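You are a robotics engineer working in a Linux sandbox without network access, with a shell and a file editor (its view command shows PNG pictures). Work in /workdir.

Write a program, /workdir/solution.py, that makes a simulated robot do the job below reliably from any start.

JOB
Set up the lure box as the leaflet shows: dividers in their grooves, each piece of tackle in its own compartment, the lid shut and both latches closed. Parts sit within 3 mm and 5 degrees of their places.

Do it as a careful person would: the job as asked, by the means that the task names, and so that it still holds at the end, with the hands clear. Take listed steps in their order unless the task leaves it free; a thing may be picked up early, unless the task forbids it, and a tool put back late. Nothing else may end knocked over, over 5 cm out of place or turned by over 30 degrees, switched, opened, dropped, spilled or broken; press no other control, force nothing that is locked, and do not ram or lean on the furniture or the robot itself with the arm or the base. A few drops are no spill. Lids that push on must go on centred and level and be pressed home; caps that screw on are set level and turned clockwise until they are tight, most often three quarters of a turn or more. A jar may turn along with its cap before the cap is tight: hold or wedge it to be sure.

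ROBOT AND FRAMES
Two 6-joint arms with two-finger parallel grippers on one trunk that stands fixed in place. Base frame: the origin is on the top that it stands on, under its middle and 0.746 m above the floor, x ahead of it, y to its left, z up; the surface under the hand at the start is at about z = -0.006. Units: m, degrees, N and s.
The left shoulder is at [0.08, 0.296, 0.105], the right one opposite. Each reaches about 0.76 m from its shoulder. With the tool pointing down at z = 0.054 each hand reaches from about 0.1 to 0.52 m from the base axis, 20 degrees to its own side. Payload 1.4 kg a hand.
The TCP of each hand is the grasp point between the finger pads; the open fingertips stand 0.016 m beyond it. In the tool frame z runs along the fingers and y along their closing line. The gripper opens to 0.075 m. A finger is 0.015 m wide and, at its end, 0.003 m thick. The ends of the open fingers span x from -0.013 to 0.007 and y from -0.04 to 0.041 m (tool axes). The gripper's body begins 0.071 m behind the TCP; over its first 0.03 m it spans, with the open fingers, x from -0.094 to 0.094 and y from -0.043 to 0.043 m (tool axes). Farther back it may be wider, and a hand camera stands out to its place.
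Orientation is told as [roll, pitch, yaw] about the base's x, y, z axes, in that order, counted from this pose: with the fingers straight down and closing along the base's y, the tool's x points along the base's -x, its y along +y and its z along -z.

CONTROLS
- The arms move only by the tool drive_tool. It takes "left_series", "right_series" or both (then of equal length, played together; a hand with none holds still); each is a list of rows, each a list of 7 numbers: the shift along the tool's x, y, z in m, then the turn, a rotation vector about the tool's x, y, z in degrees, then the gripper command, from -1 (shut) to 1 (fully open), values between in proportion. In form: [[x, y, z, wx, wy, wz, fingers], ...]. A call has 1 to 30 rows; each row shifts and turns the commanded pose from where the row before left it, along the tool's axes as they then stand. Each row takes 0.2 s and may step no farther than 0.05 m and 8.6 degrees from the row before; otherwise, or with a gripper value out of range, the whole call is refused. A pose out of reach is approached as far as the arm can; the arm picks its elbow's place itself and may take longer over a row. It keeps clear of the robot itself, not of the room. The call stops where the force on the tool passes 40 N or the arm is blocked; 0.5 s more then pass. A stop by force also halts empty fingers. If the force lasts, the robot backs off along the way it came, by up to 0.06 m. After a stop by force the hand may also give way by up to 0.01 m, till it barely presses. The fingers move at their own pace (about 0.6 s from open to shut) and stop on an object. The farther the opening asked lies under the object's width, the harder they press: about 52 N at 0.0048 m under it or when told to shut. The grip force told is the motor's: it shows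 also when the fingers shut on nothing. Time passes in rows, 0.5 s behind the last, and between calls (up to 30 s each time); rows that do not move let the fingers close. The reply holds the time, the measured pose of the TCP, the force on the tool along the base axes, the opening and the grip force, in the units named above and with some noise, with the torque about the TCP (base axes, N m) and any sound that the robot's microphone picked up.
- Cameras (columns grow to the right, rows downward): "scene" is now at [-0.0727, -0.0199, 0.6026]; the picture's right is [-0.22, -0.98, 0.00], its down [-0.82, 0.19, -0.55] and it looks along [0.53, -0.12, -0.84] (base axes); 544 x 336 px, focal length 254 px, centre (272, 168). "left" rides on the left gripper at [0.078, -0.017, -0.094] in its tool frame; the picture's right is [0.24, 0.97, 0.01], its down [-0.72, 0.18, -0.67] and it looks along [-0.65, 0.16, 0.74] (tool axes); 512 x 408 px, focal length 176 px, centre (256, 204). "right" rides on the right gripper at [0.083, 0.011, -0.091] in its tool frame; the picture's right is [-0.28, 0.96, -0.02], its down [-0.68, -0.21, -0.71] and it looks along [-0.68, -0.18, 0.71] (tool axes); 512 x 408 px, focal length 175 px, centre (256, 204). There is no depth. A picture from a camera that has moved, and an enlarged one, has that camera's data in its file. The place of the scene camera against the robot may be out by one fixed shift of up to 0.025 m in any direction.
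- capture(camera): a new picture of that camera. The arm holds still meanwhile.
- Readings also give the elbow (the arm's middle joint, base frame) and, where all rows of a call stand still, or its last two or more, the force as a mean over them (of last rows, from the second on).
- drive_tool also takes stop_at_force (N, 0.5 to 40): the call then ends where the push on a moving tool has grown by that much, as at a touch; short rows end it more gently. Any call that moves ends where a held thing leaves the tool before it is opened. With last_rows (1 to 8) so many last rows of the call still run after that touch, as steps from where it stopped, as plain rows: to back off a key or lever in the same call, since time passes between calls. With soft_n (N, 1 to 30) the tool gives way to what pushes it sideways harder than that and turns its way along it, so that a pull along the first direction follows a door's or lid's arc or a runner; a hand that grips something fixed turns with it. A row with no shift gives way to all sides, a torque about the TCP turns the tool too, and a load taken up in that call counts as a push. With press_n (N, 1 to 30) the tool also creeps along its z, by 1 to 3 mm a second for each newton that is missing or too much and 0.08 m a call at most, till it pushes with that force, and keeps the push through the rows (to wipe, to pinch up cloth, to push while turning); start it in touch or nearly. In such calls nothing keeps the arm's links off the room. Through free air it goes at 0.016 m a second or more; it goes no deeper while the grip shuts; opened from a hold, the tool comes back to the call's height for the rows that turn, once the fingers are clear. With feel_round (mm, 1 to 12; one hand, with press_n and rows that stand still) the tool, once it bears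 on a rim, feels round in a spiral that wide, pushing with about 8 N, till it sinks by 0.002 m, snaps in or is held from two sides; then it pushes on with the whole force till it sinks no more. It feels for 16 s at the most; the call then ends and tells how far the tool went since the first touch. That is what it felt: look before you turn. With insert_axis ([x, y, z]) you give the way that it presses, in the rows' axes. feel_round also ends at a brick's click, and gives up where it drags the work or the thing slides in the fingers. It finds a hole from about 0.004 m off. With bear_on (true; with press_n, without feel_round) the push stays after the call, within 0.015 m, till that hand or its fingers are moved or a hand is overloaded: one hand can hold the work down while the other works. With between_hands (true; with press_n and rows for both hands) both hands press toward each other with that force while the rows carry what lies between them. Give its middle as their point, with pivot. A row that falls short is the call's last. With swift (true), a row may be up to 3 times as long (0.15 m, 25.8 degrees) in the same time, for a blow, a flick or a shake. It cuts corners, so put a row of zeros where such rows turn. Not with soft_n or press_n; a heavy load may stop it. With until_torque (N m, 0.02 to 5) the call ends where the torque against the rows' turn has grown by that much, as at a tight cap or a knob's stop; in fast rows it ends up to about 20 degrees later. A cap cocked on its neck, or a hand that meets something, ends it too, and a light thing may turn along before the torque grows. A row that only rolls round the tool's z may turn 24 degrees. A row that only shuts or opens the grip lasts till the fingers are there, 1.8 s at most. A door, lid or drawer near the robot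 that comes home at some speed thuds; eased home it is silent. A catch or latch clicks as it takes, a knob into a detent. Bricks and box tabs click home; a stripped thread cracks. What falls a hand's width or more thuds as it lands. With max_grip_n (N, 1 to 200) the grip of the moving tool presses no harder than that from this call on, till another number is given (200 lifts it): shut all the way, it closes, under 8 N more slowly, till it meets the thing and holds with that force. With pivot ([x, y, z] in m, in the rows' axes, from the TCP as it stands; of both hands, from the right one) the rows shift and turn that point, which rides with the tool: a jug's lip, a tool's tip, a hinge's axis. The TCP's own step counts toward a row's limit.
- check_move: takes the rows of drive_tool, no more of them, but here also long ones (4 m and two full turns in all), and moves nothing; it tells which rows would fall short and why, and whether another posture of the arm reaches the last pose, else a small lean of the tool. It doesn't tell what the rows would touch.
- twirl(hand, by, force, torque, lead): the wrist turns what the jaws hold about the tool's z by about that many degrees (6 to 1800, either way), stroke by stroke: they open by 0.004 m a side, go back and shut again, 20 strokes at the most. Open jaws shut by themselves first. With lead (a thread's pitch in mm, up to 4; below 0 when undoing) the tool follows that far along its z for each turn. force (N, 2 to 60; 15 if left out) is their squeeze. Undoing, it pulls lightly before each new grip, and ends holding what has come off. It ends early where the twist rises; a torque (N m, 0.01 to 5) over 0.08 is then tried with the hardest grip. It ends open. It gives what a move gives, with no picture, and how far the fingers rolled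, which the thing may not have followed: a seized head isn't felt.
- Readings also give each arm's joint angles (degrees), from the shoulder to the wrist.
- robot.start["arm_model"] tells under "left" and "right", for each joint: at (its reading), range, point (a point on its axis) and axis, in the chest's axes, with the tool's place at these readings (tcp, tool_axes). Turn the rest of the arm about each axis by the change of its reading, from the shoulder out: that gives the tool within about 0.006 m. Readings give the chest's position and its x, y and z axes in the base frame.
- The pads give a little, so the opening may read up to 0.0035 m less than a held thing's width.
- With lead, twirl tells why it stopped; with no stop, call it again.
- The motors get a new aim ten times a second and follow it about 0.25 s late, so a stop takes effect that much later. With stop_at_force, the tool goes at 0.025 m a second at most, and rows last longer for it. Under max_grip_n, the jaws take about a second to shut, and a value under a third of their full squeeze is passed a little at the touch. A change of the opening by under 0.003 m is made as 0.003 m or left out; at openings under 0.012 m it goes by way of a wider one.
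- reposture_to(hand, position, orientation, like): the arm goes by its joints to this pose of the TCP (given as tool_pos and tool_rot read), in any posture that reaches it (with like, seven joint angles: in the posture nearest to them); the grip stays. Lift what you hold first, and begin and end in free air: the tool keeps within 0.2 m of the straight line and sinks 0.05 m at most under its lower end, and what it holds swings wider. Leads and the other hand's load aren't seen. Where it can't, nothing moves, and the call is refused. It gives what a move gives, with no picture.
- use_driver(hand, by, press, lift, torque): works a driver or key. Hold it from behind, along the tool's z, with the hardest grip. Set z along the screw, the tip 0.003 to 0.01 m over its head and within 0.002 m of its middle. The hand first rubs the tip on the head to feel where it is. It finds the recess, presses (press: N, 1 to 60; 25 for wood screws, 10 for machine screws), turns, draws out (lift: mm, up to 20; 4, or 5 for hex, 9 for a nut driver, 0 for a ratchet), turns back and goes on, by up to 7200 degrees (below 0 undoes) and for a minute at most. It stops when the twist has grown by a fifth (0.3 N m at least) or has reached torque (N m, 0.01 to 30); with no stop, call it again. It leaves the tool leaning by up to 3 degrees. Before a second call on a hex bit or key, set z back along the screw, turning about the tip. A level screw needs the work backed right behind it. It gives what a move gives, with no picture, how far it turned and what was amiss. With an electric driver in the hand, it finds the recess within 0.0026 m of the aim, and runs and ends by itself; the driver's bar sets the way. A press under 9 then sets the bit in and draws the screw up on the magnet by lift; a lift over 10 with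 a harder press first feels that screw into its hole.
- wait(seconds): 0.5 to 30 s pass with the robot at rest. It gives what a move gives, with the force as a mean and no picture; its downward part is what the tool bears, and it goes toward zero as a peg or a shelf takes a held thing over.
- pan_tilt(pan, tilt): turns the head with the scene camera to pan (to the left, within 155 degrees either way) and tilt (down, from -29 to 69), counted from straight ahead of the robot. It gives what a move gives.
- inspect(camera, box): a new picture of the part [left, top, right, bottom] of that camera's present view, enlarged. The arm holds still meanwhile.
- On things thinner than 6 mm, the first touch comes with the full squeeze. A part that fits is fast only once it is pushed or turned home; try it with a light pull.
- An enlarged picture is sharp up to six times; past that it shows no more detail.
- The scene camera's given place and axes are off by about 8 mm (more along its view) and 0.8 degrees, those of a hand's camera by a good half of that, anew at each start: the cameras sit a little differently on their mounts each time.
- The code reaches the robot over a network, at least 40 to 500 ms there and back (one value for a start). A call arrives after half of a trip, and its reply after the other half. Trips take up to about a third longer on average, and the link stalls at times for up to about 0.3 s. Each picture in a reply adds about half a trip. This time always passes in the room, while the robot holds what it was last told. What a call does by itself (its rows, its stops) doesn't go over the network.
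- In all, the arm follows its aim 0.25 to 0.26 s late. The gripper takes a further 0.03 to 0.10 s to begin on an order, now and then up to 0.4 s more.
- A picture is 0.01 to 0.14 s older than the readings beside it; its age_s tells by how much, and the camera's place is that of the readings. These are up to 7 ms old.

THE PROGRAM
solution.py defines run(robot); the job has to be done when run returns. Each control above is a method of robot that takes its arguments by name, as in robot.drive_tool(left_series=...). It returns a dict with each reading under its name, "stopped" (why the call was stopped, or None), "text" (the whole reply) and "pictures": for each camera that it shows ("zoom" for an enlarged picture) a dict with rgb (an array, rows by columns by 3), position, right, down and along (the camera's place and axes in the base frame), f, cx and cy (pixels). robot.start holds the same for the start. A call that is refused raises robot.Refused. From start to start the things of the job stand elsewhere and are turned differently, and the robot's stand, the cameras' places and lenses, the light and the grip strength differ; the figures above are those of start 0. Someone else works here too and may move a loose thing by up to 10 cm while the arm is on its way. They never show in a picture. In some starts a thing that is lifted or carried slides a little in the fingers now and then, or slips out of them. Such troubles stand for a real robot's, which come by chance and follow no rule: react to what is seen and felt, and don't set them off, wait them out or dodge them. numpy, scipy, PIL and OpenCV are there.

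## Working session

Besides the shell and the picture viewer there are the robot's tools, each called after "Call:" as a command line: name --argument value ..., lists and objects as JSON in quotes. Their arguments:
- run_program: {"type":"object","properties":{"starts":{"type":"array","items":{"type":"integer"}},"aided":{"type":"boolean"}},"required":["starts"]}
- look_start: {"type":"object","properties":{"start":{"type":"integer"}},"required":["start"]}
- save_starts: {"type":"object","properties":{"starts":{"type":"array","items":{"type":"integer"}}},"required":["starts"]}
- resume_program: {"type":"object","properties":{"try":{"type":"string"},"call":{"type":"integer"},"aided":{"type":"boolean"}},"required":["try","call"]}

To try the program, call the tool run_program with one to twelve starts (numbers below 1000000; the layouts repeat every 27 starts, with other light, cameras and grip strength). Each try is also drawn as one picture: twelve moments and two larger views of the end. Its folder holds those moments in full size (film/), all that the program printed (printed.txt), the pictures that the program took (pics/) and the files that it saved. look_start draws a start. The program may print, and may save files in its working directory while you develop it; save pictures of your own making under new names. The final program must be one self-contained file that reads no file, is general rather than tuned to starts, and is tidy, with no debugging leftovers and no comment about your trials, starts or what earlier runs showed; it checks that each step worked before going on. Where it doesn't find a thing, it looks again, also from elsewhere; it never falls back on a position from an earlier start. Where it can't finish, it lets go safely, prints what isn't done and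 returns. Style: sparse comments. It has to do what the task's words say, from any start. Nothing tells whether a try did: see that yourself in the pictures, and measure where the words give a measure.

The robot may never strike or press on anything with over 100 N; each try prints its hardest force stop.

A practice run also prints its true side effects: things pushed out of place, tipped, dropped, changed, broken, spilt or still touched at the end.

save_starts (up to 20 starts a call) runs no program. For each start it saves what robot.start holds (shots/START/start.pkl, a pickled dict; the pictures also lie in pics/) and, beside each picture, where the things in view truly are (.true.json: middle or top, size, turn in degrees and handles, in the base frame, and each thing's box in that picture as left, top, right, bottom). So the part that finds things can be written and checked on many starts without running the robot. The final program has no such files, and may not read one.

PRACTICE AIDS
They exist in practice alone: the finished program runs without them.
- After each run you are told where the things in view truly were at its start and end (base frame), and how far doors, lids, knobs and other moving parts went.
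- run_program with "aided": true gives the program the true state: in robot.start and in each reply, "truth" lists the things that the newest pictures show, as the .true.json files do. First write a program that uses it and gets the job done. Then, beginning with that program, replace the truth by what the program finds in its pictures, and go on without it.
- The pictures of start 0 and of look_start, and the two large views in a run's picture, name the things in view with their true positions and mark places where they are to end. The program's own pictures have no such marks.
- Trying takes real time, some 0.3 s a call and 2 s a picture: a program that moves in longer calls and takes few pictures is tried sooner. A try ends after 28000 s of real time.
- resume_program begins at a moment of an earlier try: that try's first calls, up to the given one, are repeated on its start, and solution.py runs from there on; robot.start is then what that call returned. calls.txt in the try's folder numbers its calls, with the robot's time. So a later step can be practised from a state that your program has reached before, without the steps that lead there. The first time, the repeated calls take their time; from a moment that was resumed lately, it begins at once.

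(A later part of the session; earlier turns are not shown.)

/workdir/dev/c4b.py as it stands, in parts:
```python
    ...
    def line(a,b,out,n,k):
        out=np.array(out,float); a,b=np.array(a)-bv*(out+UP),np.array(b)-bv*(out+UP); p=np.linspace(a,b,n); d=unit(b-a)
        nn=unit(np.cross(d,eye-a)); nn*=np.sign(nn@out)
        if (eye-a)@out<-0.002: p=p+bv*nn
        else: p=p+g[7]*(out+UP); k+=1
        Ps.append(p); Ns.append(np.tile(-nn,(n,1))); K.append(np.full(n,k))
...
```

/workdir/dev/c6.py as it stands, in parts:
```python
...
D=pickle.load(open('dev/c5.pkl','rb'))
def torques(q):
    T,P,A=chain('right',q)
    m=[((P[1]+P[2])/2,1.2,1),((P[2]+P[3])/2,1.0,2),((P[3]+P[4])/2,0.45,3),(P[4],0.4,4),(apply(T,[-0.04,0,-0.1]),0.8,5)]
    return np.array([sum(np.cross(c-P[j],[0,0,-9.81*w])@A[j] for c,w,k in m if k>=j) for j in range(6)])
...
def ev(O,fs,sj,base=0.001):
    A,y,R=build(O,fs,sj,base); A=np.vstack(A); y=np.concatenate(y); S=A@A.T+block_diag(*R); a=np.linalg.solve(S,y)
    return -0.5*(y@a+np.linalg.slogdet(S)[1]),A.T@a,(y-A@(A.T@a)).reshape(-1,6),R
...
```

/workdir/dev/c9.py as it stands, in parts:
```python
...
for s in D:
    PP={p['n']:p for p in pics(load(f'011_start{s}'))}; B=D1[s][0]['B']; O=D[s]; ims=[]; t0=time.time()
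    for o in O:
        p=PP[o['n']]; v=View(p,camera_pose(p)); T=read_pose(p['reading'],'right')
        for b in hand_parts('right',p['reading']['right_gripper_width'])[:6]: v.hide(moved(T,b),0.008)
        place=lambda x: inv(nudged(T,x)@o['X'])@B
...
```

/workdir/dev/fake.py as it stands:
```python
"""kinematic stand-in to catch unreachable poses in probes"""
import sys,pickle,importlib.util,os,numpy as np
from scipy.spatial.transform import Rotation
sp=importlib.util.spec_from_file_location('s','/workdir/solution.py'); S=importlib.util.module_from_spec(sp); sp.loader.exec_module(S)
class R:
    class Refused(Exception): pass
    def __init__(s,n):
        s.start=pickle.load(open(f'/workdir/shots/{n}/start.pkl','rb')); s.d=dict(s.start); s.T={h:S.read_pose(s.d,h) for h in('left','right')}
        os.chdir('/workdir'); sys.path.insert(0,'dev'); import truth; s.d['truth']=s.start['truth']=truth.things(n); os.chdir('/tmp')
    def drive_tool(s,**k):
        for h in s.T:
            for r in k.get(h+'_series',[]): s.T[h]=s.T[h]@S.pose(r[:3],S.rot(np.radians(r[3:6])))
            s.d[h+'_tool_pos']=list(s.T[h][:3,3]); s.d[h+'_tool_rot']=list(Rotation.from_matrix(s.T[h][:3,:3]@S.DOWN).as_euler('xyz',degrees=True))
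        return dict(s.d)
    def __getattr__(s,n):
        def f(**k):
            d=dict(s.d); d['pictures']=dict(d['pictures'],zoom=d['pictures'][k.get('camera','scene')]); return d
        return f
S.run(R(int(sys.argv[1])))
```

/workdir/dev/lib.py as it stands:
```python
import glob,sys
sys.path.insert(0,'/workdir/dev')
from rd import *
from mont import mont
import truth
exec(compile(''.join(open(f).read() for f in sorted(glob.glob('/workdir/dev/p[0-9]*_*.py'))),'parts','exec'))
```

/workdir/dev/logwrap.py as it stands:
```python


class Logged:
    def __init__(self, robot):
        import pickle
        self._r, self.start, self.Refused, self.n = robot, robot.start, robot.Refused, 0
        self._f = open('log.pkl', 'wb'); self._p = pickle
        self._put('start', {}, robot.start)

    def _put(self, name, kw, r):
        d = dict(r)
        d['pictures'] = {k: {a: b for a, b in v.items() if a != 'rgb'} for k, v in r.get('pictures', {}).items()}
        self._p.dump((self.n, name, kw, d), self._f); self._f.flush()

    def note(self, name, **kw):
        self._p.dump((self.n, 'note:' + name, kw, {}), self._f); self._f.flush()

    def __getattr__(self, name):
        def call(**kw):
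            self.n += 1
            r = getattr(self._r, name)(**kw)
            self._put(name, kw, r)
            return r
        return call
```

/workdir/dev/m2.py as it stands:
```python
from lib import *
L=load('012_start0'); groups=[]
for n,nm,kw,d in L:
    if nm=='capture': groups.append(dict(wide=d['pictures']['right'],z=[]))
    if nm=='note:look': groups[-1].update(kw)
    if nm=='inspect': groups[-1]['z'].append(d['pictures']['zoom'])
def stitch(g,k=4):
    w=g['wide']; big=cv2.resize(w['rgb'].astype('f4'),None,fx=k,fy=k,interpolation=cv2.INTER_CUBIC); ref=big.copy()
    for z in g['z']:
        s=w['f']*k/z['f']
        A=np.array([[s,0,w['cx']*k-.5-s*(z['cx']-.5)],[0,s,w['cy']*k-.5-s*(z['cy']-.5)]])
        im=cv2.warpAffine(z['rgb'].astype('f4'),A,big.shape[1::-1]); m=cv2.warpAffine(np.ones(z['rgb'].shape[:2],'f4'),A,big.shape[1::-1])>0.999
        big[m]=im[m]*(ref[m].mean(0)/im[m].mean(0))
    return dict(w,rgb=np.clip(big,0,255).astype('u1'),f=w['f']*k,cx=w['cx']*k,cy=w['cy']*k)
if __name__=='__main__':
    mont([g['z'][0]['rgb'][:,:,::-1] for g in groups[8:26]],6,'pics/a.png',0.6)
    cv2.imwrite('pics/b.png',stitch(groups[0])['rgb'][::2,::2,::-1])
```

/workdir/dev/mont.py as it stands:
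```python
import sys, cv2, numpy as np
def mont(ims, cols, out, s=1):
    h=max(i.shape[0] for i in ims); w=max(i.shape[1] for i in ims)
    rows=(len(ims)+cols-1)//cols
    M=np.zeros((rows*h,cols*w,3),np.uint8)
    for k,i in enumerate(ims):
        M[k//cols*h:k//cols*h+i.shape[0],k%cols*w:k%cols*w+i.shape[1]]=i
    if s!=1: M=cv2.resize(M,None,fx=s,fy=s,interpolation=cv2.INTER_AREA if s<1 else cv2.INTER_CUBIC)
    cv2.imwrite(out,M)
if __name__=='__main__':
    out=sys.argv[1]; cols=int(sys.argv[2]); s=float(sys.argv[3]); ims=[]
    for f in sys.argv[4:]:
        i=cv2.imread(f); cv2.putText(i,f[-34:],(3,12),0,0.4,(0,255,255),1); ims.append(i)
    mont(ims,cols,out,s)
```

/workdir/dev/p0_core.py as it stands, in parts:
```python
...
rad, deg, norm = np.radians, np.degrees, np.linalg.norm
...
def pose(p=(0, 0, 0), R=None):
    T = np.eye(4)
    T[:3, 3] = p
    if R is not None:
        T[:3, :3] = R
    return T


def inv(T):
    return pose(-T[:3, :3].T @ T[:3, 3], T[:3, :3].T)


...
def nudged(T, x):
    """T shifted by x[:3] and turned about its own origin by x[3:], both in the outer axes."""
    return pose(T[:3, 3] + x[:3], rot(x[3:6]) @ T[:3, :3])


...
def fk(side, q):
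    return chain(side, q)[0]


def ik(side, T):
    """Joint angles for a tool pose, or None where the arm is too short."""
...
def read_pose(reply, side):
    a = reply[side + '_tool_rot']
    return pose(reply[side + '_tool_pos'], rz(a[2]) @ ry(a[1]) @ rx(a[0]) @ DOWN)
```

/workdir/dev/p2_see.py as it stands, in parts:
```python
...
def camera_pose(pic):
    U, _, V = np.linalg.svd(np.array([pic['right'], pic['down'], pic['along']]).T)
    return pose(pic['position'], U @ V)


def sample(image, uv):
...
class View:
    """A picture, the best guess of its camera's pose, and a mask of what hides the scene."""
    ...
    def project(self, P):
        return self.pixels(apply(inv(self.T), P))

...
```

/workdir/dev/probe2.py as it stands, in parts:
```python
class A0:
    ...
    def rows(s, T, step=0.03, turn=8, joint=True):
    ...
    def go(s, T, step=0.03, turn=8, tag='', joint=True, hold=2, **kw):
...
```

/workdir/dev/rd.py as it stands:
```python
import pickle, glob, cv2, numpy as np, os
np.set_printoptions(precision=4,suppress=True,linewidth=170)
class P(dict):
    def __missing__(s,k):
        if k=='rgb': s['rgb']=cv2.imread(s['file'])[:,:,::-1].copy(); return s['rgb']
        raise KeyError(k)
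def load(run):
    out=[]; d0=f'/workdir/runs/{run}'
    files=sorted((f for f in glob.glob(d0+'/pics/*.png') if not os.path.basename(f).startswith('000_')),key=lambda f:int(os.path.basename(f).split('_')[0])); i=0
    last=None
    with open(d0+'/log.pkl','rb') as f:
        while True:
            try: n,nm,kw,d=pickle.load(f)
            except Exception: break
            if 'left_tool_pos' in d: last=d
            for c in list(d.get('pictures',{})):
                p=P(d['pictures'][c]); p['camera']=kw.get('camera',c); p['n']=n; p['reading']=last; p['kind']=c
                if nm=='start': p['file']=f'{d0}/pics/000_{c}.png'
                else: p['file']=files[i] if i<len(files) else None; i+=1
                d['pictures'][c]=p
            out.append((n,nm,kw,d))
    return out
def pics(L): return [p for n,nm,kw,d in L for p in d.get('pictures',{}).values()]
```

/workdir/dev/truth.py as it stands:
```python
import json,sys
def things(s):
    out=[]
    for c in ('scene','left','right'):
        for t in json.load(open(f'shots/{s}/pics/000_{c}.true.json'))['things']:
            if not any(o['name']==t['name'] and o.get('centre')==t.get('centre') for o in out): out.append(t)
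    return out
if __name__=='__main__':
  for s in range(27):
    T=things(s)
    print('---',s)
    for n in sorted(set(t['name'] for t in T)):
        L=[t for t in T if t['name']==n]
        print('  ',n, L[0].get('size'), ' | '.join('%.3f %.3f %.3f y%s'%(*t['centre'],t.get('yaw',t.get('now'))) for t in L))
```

View /workdir/pics/a.png

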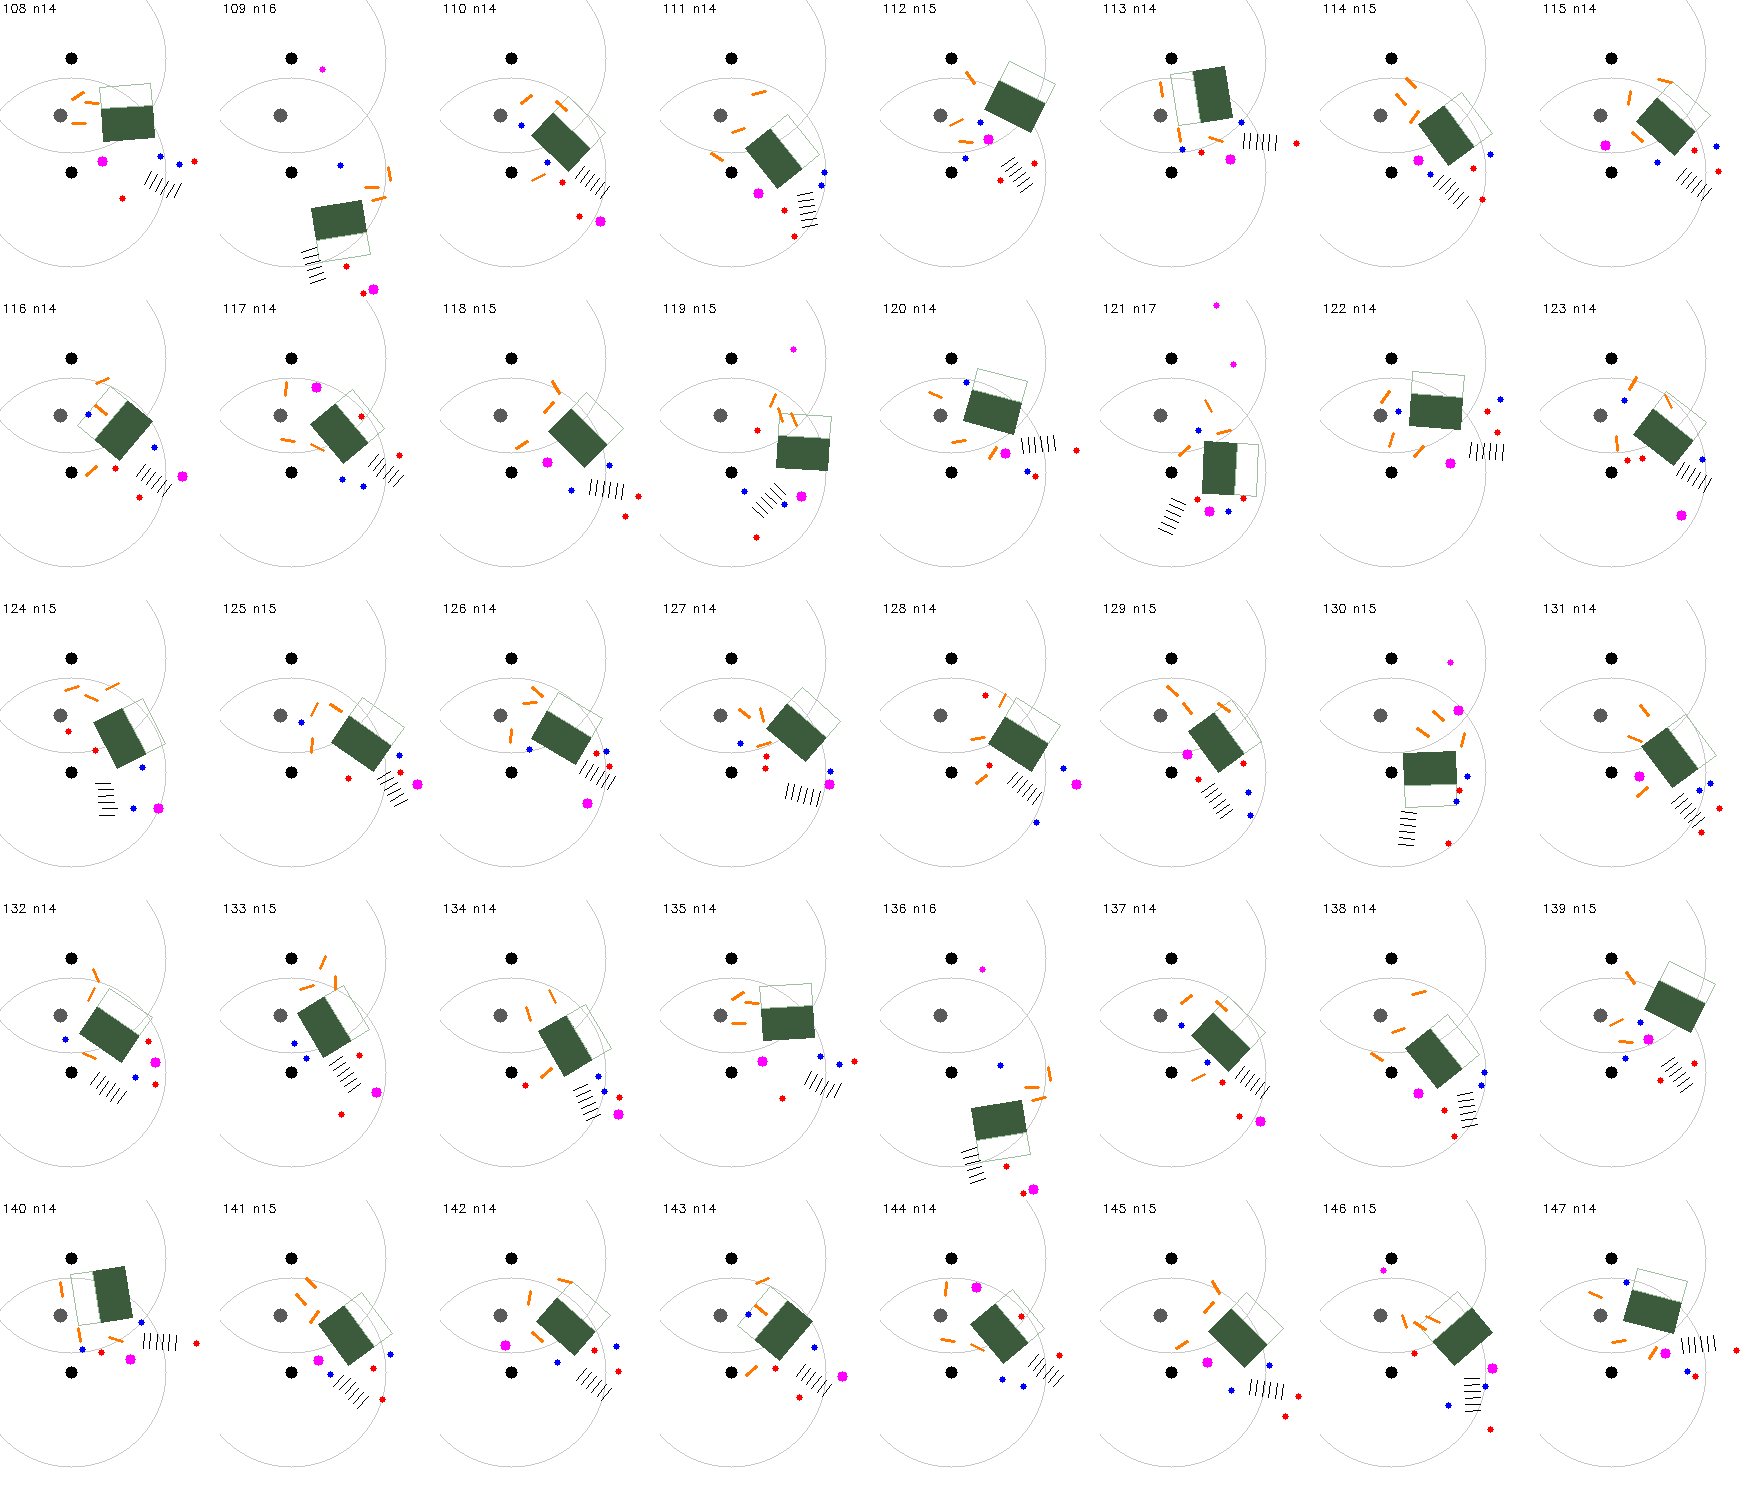

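```bash
cd /workdir && cat > dev/f1.py <<'EOF'
from c6 import *
ims=[]; CX={}
for s in D:
    O=[o for o in D[s] if o['ql']>0.45]
    for k in range(6):
        _,x,r,R=ev(O,['off','sgn','dir'],0.07,0.0005); m=np.array([a@np.linalg.solve(b,a) for a,b in zip(r,R)])
        if m.max()>25: O.pop(m.argmax())
    X=pose(np.mean([o['X'][:3,3] for o in O],0),O[5]['X'][:3,:3]); dX=np.r_[x[:3]*.003,x[3:6]*.006]; CX[s]=dX; print(s,X[:3,3],nudged(X,dX)[:3,3],deg(dX[3:]))
    Z=[p for p in pics(load(f'011_start{s}')) if p['kind']=='zoom' and p['camera']=='right']
    for p in Z[:3]+Z[6:7]:
        T=read_pose(p['reading'],'right'); w=p['reading']['right_gripper_width']; v=View(p,nudged(inv(T)@camera_pose(p),dX)); im=np.clip(255*(p['rgb'][:,:,::-1]/255)**0.6,0,255).astype('u1').copy()
        for sy in (-1,1):
            for z in (-0.01,-0.005,0,0.005,0.01,0.015):
                cv2.circle(im,tuple(v.project([0.005,sy*w/2,z]).astype(int)),3 if z==0 else 2,(0,0,255),-1)
            for xx in (-0.01,-0.005,0): cv2.circle(im,tuple(v.project([xx,sy*w/2,0]).astype(int)),2,(0,255,255),-1)
        cv2.putText(im,'%d w%.4f'%(s,w),(5,20),0,0.6,(0,255,255),2); ims.append(im)
mont(ims,4,'pics/a.png',0.8); pickle.dump(CX,open('dev/cx.pkl','wb'))
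EOF
python dev/f1.py
```

```text
0 [ 0.0828  0.0109 -0.0904] [ 0.0832  0.0125 -0.0879] [ 0.4858 -0.084  -0.0206]
3 [ 0.0792  0.0156 -0.0949] [ 0.0834  0.0206 -0.0946] [ 0.0332  0.1836 -0.1168]
17 [ 0.0844  0.0126 -0.0957] [ 0.0913  0.0078 -0.1037] [0.2272 0.4937 0.1579]
21 [ 0.0808  0.0197 -0.0909] [ 0.072   0.0131 -0.0846] [0.0307 0.0088 0.1955]
```

View /workdir/pics/a.png

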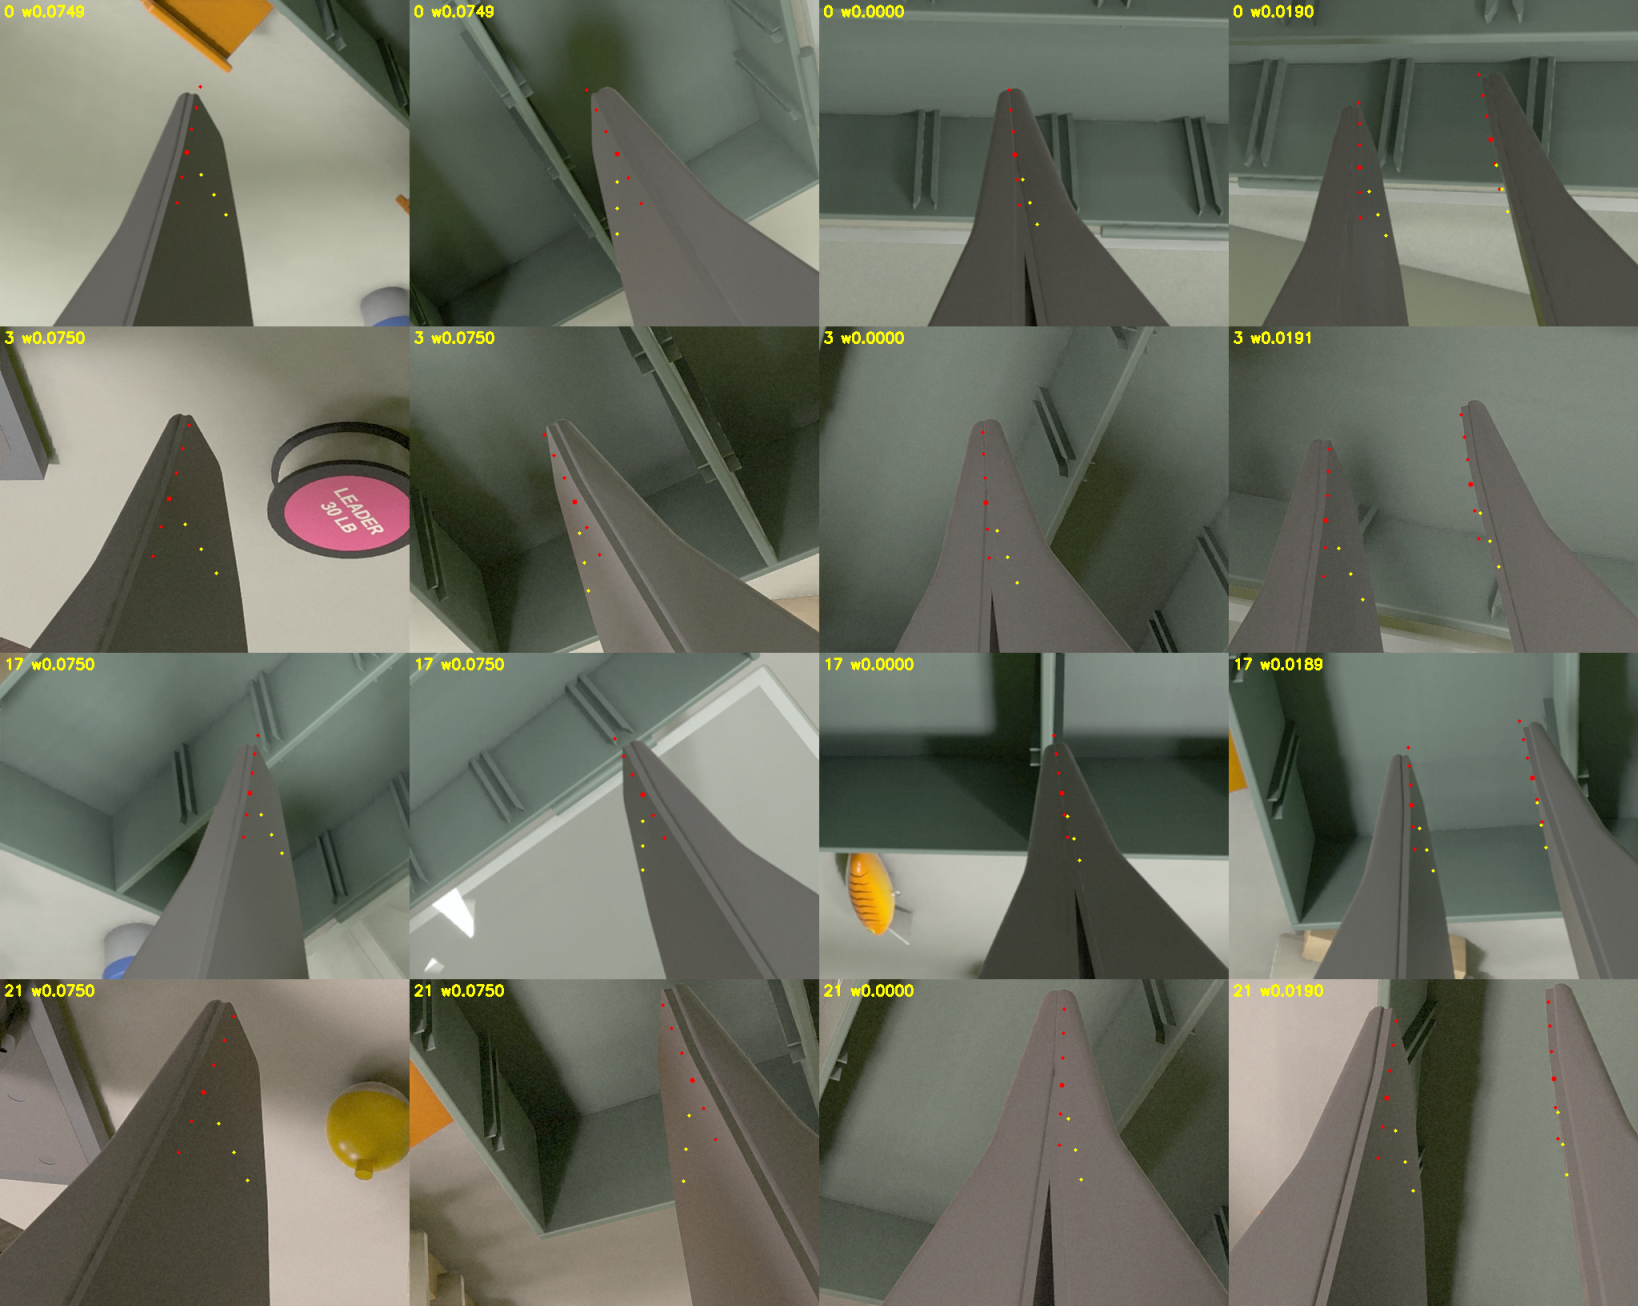

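```bash
cd /workdir && cat >> dev/lib.py <<'EOF'

def rect(v,o,a,b,ra,rb,s=5000,gamma=0.6):
    A,Bb=np.meshgrid(np.arange(ra[0],ra[1],1/s),np.arange(rb[1],rb[0],-1/s))
    im=(255*(sample(v.rgb,v.project(np.array(o)+A[...,None]*np.array(a)+Bb[...,None]*np.array(b)))[:,:,::-1]/255)**gamma).astype('u1').copy()
    st=0.01 if s<9000 else 0.005
    for i in range(int(np.ceil(ra[0]/st)),int(ra[1]/st)+1):
        x=int(round((i*st-ra[0])*s)); cv2.putText(im,'%d'%round(i*st*1e3),(x-8,10),0,0.35,(0,0,255))
        for j in range(int(np.ceil(rb[0]/st)),int(rb[1]/st)+1):
            y=int(round((rb[1]-j*st)*s)); cv2.circle(im,(x,y),1,(0,255,255),-1); cv2.putText(im,'%d'%round(j*st*1e3),(0,y+3),0,0.35,(0,0,255))
    return im
EOF
cat > dev/f2.py <<'EOF'
from lib import *
import pickle
CX=pickle.load(open('dev/cx.pkl','rb')); ims=[]
P=[p for p in pics(load('011_start3')) if p['camera']=='right' and p['n']>0]
def vw(p): return View(p,nudged(inv(read_pose(p['reading'],'right'))@camera_pose(p),CX[3]))
ims.append(rect(vw(P[1]),[0,-.0375,0],[1,0,0],[0,0,1],(-.04,.015),(-.035,.025),10000))
ims.append(rect(vw(P[0]),[0,-.0375,0],[1,0,0],[0,0,1],(-.11,.02),(-.095,.025),5000))
ims.append(rect(vw(P[3]),[0.006,0,0],[0,1,0],[0,0,1],(-.05,.05),(-.095,.025),5000))
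cv2.imwrite('pics/a.png',np.hstack([i[:600] for i in ims]))
EOF
python dev/f2.py; python dev/mont.py pics/b.png 3 1 runs/008_start0/pics/0{51,46,55}_zoom.png
```

```text
(no output)
```

View /workdir/pics/a.png

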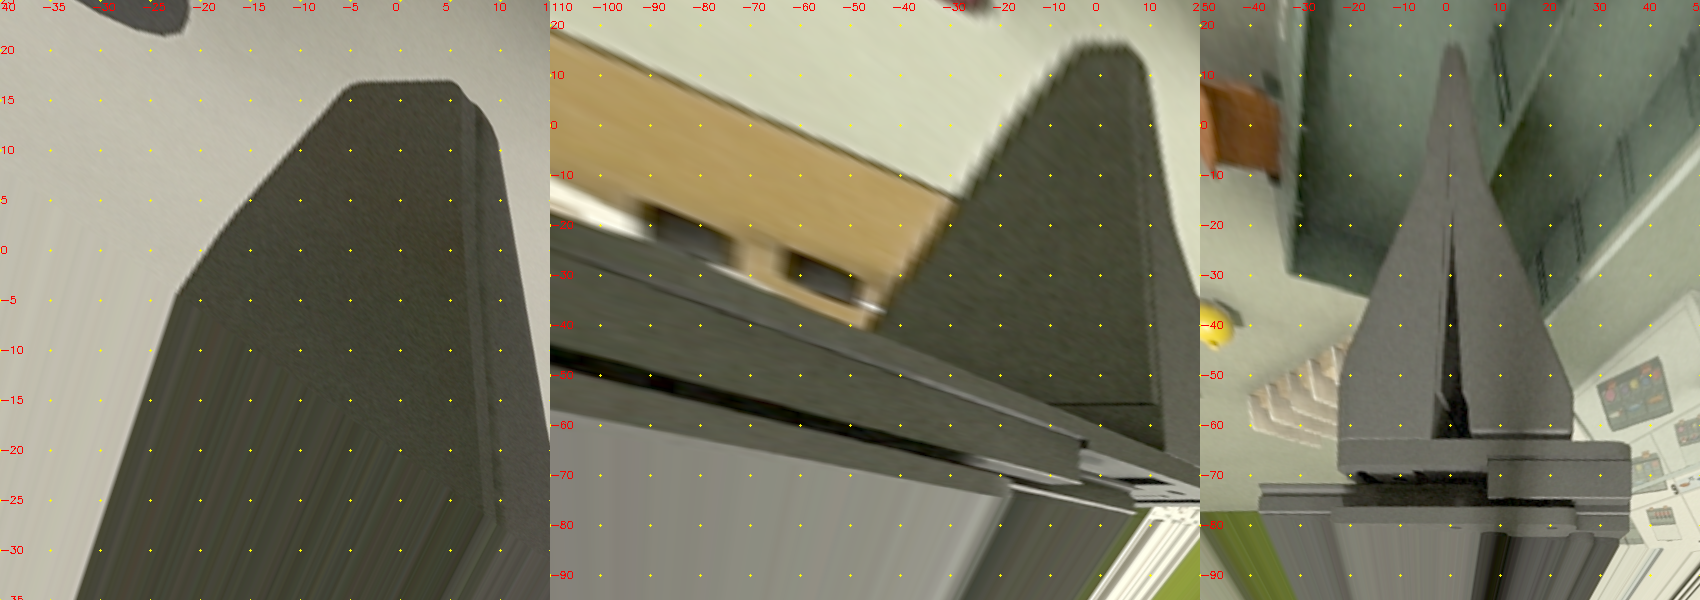

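View /workdir/pics/b.png

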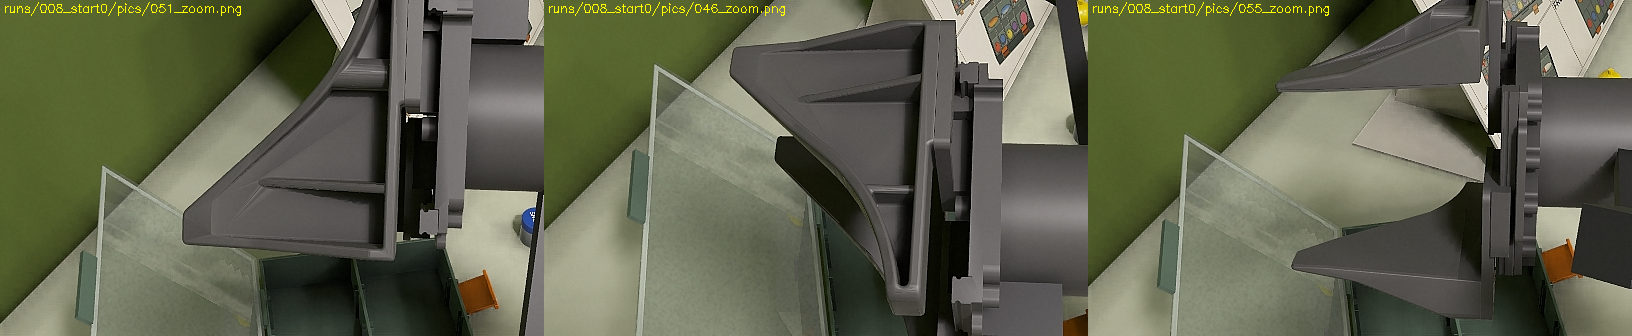

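```bash
cd /workdir
cat > dev/r5.py <<'EOF'

def run(robot):
    globals()['print']=lambda *a: None
    robot = Logged(robot); R = A0(robot, 'right')
    az=ik('right',R.cmd)[0]
    for q0 in ([az,5,100,70,5,10.],[az,45,55,75,-5,-60.]):
        q0=np.array(q0); R.go(fk('right',q0-3)); R.go(fk('right',q0),step=0.005,turn=1); q=q0.copy()
        st=np.array([.1,.2,.2,.2,.15,.15])
        for k in [1]*6+[-1]*26+[1]*26:
            q=q+k*st; R.go(fk('right',q),hold=1)
        for k in range(3): R.go(fk('right',q),hold=25)
        for t in range(6):
            q=q0+np.random.default_rng(t).normal(0,0.5,6); rows=[]
            for k in range(28): rows+=R.rows(fk('right',q+(-1)**(k//2)*np.array([.9,1.8,1.8,1.8,1.1,1.1])*(1-k//2/20)),step=0.05,turn=8.6)
            rows+=R.rows(fk('right',q),step=0.05,turn=8.6)
            robot.drive_tool(right_series=rows[:30])
            if rows[30:]: robot.drive_tool(right_series=rows[30:])
            R.go(fk('right',q),hold=0)
EOF
cat dev/p0_core.py dev/logwrap.py dev/probe2.py dev/r5.py > solution.py && python dev/fake.py 0
```

```text
(no output)
```

Call:
run_program --starts '[0,108]' --aided true

```text
start 0: the program ran to its end; ended at 291 s after 162 calls; force stops 0; side effects: none; picture: runs/015_start0/film.png
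truly, at the start (base frame, m): lure box middle [0.358, -0.045, 0.017], turned 4.0 degrees; divider middle [0.463, -0.333, 0.02], turned -30.0 degrees; divider middle [0.492, -0.35, 0.02], turned -30.0 degrees; divider middle [0.522, -0.367, 0.02], turned -30.0 degrees; divider middle [0.551, -0.384, 0.02], turned -30.0 degrees; divider middle [0.581, -0.401, 0.02], turned -30.0 degrees; divider middle [0.621, -0.397, 0.02], turned -29.0 degrees; round bobber middle [0.33, -0.441, 0.011], turned -35.0 degrees; split shot tub middle [0.531, -0.217, 0.008], turned -176.0 degrees; round bobber middle [0.707, -0.245, 0.011], turned 85.0 degrees; swivel tub middle [0.627, -0.259, 0.008], turned 138.0 degrees; leader spool middle [0.226, -0.245, 0.003], turned -155.0 degrees; small crankbait middle [0.168, 0.064, 0.003], turned -3.0 degrees; small crankbait middle [0.096, 0.1, 0.003], turned -145.0 degrees; small crankbait middle [0.101, -0.046, 0.003], turned 1.0 degrees; lure box lid middle [0.348, 0.101, 0.105], turned to 130.0 degrees (shut 0.0, open 130.0)
truly, at the end (base frame, m): lure box middle [0.358, -0.045, 0.017], turned 4.0 degrees; divider middle [0.463, -0.333, 0.02], turned -30.0 degrees; divider middle [0.492, -0.35, 0.02], turned -30.0 degrees; divider middle [0.522, -0.367, 0.02], turned -30.0 degrees; divider middle [0.551, -0.384, 0.02], turned -30.0 degrees; divider middle [0.581, -0.401, 0.02], turned -30.0 degrees; divider middle [0.621, -0.397, 0.02], turned -29.0 degrees; round bobber middle [0.33, -0.441, 0.011], turned -35.0 degrees; split shot tub middle [0.531, -0.217, 0.008], turned -176.0 degrees; round bobber middle [0.707, -0.245, 0.011], turned 85.0 degrees; swivel tub middle [0.627, -0.259, 0.008], turned 138.0 degrees; leader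 spool middle [0.226, -0.245, 0.003], turned -155.0 degrees; small crankbait middle [0.168, 0.064, 0.003], turned -3.0 degrees; small crankbait middle [0.096, 0.1, 0.003], turned -145.0 degrees; small crankbait middle [0.101, -0.046, 0.003], turned 1.0 degrees; lure box lid middle [0.348, 0.101, 0.105], turned to 130.0 degrees (shut 0.0, open 130.0)
truly, parts that move: lure box lid turns from 0 (shut) to 130 (open) degrees: 130 at the start, 130 to 130 on the way, 130 at the end

start 108: the program ran to its end; ended at 260 s after 162 calls; force stops 0; side effects: none; picture: runs/015_start108/film.png
truly, at the start (base frame, m): lure box middle [0.358, -0.045, 0.013], turned 4.0 degrees; divider middle [0.463, -0.333, 0.016], turned -30.0 degrees; divider middle [0.492, -0.35, 0.016], turned -30.0 degrees; divider middle [0.522, -0.367, 0.016], turned -30.0 degrees; divider middle [0.551, -0.384, 0.016], turned -30.0 degrees; divider middle [0.581, -0.401, 0.016], turned -30.0 degrees; divider middle [0.621, -0.397, 0.016], turned -29.0 degrees; round bobber middle [0.33, -0.441, 0.008], turned -35.0 degrees; split shot tub middle [0.531, -0.217, 0.005], turned -176.0 degrees; round bobber middle [0.707, -0.245, 0.008], turned 85.0 degrees; swivel tub middle [0.627, -0.259, 0.005], turned 138.0 degrees; leader spool middle [0.226, -0.245, 0.0], turned -155.0 degrees; small crankbait middle [0.168, 0.064, 0.0], turned -3.0 degrees; small crankbait middle [0.096, 0.1, 0.0], turned -145.0 degrees; small crankbait middle [0.101, -0.046, 0.0], turned 1.0 degrees; lure box lid middle [0.348, 0.102, 0.102], turned to 130.0 degrees (shut 0.0, open 130.0)
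truly, at the end (base frame, m): lure box middle [0.358, -0.045, 0.013], turned 4.0 degrees; divider middle [0.463, -0.333, 0.016], turned -30.0 degrees; divider middle [0.492, -0.35, 0.016], turned -30.0 degrees; divider middle [0.522, -0.367, 0.016], turned -30.0 degrees; divider middle [0.551, -0.384, 0.016], turned -30.0 degrees; divider middle [0.581, -0.401, 0.016], turned -30.0 degrees; divider middle [0.621, -0.397, 0.016], turned -29.0 degrees; split shot tub middle [0.531, -0.217, 0.005], turned -176.0 degrees; round bobber middle [0.707, -0.245, 0.008], turned 85.0 degrees; swivel tub middle [0.627, -0.259, 0.005], turned 138.0 degrees; leader spool middle [0.226, -0.245, 0.0], turned -155.0 degrees; small crankbait middle [0.168, 0.064, 0.0], turned -3.0 degrees; small crankbait middle [0.096, 0.1, 0.0], turned -145.0 degrees; small crankbait middle [0.101, -0.046, 0.0], turned 1.0 degrees; divider block middle [0.536, -0.375, 0.0], turned -30.0 degrees; lure box lid middle [0.348, 0.102, 0.102], turned to 130.0 degrees (shut 0.0, open 130.0)
truly, parts that move: lure box lid turns from 0 (shut) to 130 (open) degrees: 130 at the start, 130 to 130 on the way, 130 at the end
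```

```bash
cd /workdir && python -c "import matplotlib; print(matplotlib.__version__)"; cat >> dev/lib.py <<'EOF'

def plot(series,w=400,h=220,title=''):
    im=np.full((h,w,3),255,np.uint8); X=np.concatenate([s[0] for s in series]); Y=np.concatenate([s[1] for s in series])
    x0,x1,y0,y1=X.min(),X.max()+1e-9,Y.min(),Y.max()+1e-9; f=lambda x,y:(int(40+(x-x0)/(x1-x0)*(w-50)),int(h-18-(y-y0)/(y1-y0)*(h-36)))
    if y0<0<y1: cv2.line(im,f(x0,0),f(x1,0),(200,200,200))
    for s,c in zip(series,[(255,0,0),(0,0,255),(0,150,0),(0,150,200),(200,0,200),(0,0,0)]*9):
        for a in zip(*s): cv2.circle(im,f(*a),2,c,-1)
    for t,p in (('%.2f'%y0,(0,h-18)),('%.2f'%y1,(0,22)),('%.2f'%x0,(40,h-3)),('%.2f'%x1,(w-45,h-3)),(title,(60,11))): cv2.putText(im,t,p,0,0.38,(0,0,0))
    return im
EOF
cat > dev/j1.py <<'EOF'
from lib import *
ims=[]
for s in (0,108):
    L=load(f'015_start{s}'); C=[];M=[]
    for n,nm,kw,d in L:
        if 'right_tool_pos' in d: last=d
        if nm=='note:cmd': C.append(ik('right',kw['T'])); M.append(ik('right',read_pose(last,'right')))
    C,M=np.array(C),np.array(M)
    for a in (1,70):
        ims+=[plot([(C[a:a+59,j]-C[a,j],M[a:a+59,j]-C[a,j]),(C[a+59:a+62,j]-C[a,j],M[a+59:a+62,j]-C[a,j]),(C[a+62:a+68,j]-C[a,j],M[a+62:a+68,j]-C[a,j])],290,220,f'{s} q{j+1}') for j in range(6)]
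mont(ims,6,'pics/a.png')
EOF
python dev/j1.py
```

```text
Traceback (most recent call last):
  File "<string>", line 1, in <module>
    import matplotlib; print(matplotlib.__version__)
    ^^^^^^^^^^^^^^^^^
ModuleNotFoundError: No module named 'matplotlib'
```

View /workdir/pics/a.png

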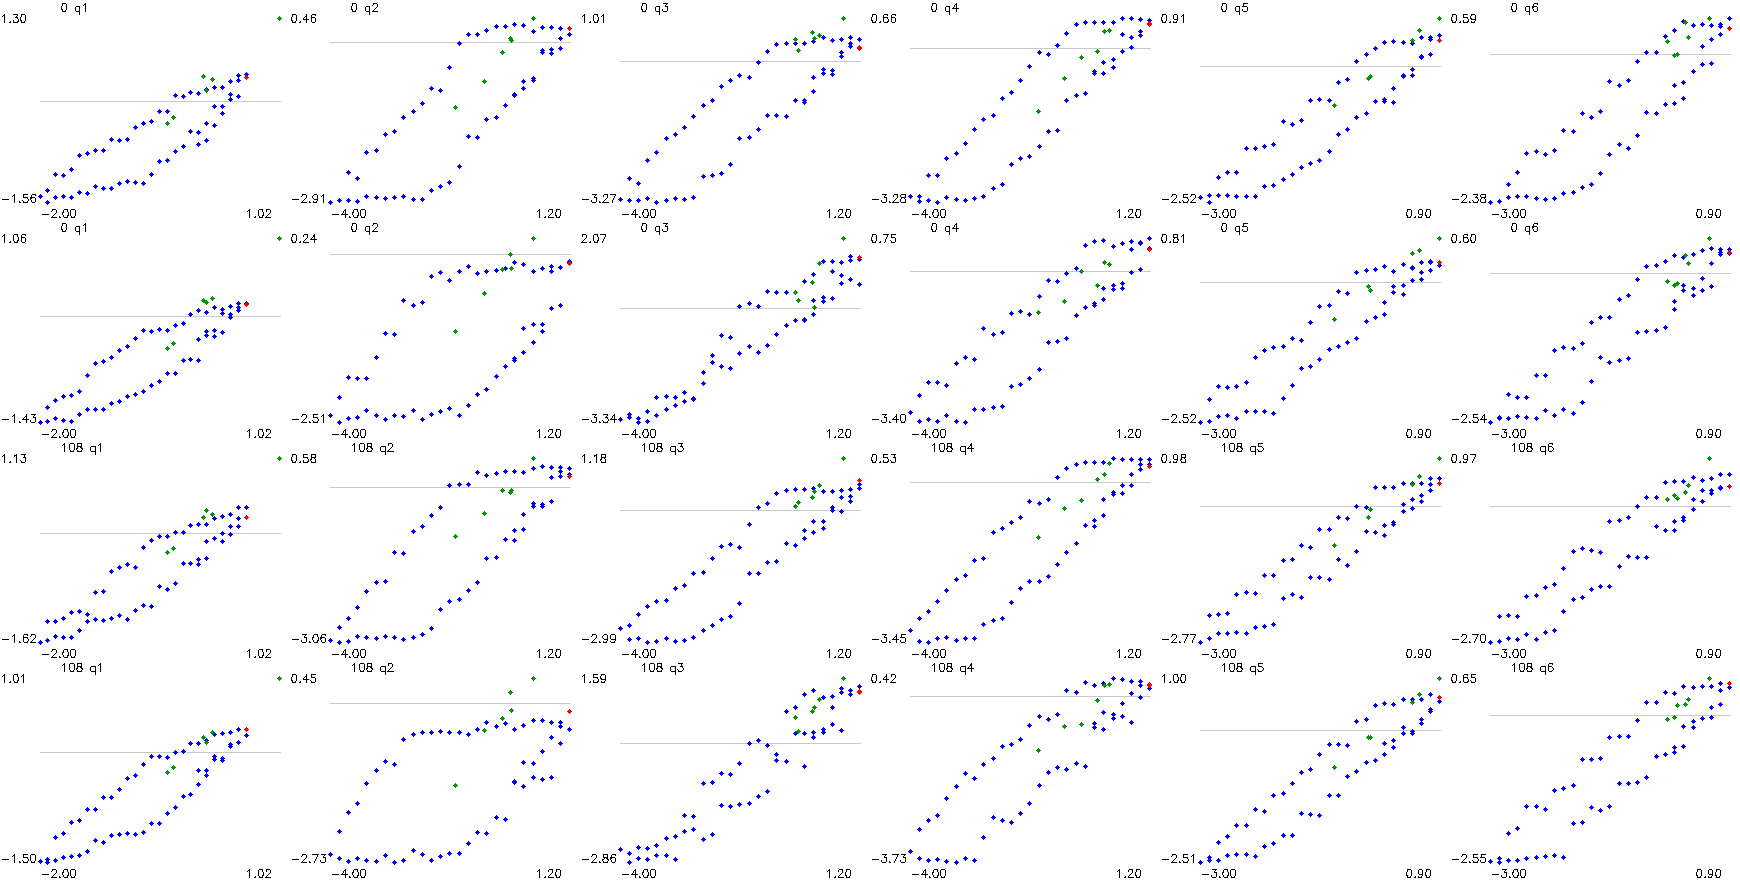

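```bash
cd /workdir && cat > dev/j2.py <<'EOF'
from c6 import *
for run in ('011_start0','011_start3','011_start17','011_start21','012_start0'):
    L=load(run); C=[];M=[]
    for n,nm,kw,d in L:
        if 'right_tool_pos' in d: last=d
        if nm=='note:cmd' and kw['side']=='right': C.append(ik('right',kw['T'])); M.append(ik('right',read_pose(last,'right')))
    C,M=np.array(C),np.array(M); tau=np.array([torques(q) for q in M])[1:]; d=np.diff(C,axis=0); e=(C-M)[1:]; print(run)
    for j in range(6):
        k=np.abs(d[:,j])>4; s=np.sign(d[k,j]); t=tau[k,j]
        A=np.c_[s,s*0+1,s*np.abs(t),t]; x=np.linalg.solve(A.T@A+np.diag([0,.5,.05,.05]),A.T@e[k,j]); print('  q',j+1,x.round(2),'sd',(e[k,j]-A@x).std().round(2),'tau',t.min().round(1),t.max().round(1))
EOF
python dev/j2.py; cat > dev/m7.py <<'EOF'
from m2 import *
ims=[]
for g in groups[26:29]:
    p=stitch(g); v=View(p,camera_pose(p)); u=v.project(g['aim']).astype(int); a=np.clip(u-400,0,v.size-800); ims.append(p['rgb'][a[1]:a[1]+800,a[0]:a[0]+800,::-1])
mont(ims,3,'pics/a.png',0.72)
EOF
python dev/m7.py
```

```text
011_start0
  q 1 [0.4  0.03 0.   0.  ] sd 0.13 tau 0.0 0.0
  q 2 [ 0.58 -0.04  0.08 -0.02] sd 0.23 tau 2.4 9.6
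  q 3 [ 4.1  -0.04 -0.57 -0.02] sd 0.34 tau 5.2 6.1
  q 4 [ 0.81 -0.01  0.12 -0.08] sd 0.22 tau -0.1 0.9
  q 5 [ 0.49 -0.03  0.48 -0.57] sd 0.12 tau -0.3 0.2
  q 6 [ 0.59  0.13  0.03 -0.07] sd 0.2 tau -0.0 0.0
011_start3
  q 1 [0.37 0.07 0.   0.  ] sd 0.17 tau 0.0 0.0
  q 2 [ 0.29 -0.09  0.11 -0.03] sd 0.14 tau 1.1 7.3
  q 3 [ 0.21  0.02  0.14 -0.03] sd 0.2 tau 4.7 5.7
  q 4 [ 0.6   0.17  0.44 -0.36] sd 0.18 tau -0.4 0.5
  q 5 [ 0.74  0.05  0.68 -0.48] sd 0.08 tau -0.2 0.3
  q 6 [ 0.6   0.06 -0.04 -0.13] sd 0.21 tau -0.0 0.0
011_start17
  q 1 [0.4  0.08 0.   0.  ] sd 0.15 tau 0.0 0.0
  q 2 [ 0.15 -0.14  0.12  0.  ] sd 0.23 tau 3.1 8.9
  q 3 [-0.27 -0.02  0.22  0.01] sd 0.21 tau 5.1 5.9
  q 4 [ 0.56 -0.06  0.04 -0.31] sd 0.16 tau -0.2 0.7
  q 5 [ 0.57 -0.03  0.53 -0.61] sd 0.14 tau -0.3 0.1
  q 6 [ 0.57 -0.03  0.11 -0.08] sd 0.16 tau -0.0 0.0
011_start21
  q 1 [ 0.47 -0.06  0.    0.  ] sd 0.38 tau 0.0 0.0
  q 2 [ 1.38 -0.74 -0.13  0.09] sd 0.73 tau -0.6 8.6
  q 3 [-7.33  0.33  1.51  0.05] sd 1.22 tau 5.0 5.9
  q 4 [ 0.5  -0.62  1.29  1.66] sd 0.79 tau -0.3 0.6
  q 5 [ 0.61 -0.28  0.6  -2.53] sd 0.39 tau -0.2 0.3
  q 6 [ 0.65  0.3  -0.05 -0.33] sd 0.46 tau -0.0 0.0
012_start0
  q 1 [1.47 0.74 0.   0.  ] sd 4.35 tau 0.0 0.0
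  q 2 [-2.73 -0.12  0.83 -0.57] sd 6.99 tau -0.2 14.2
  q 3 [12.21 13.74 -1.51 -1.3 ] sd 9.57 tau 4.4 6.6
  q 4 [ 7.59 -9.76 -5.45  3.22] sd 11.14 tau -0.7 1.3
  q 5 [ 3.95 -0.37 -3.68  4.98] sd 7.99 tau -0.3 0.4
  q 6 [ 5.74 -3.01 -5.71 20.24] sd 20.57 tau -0.0 0.0
```

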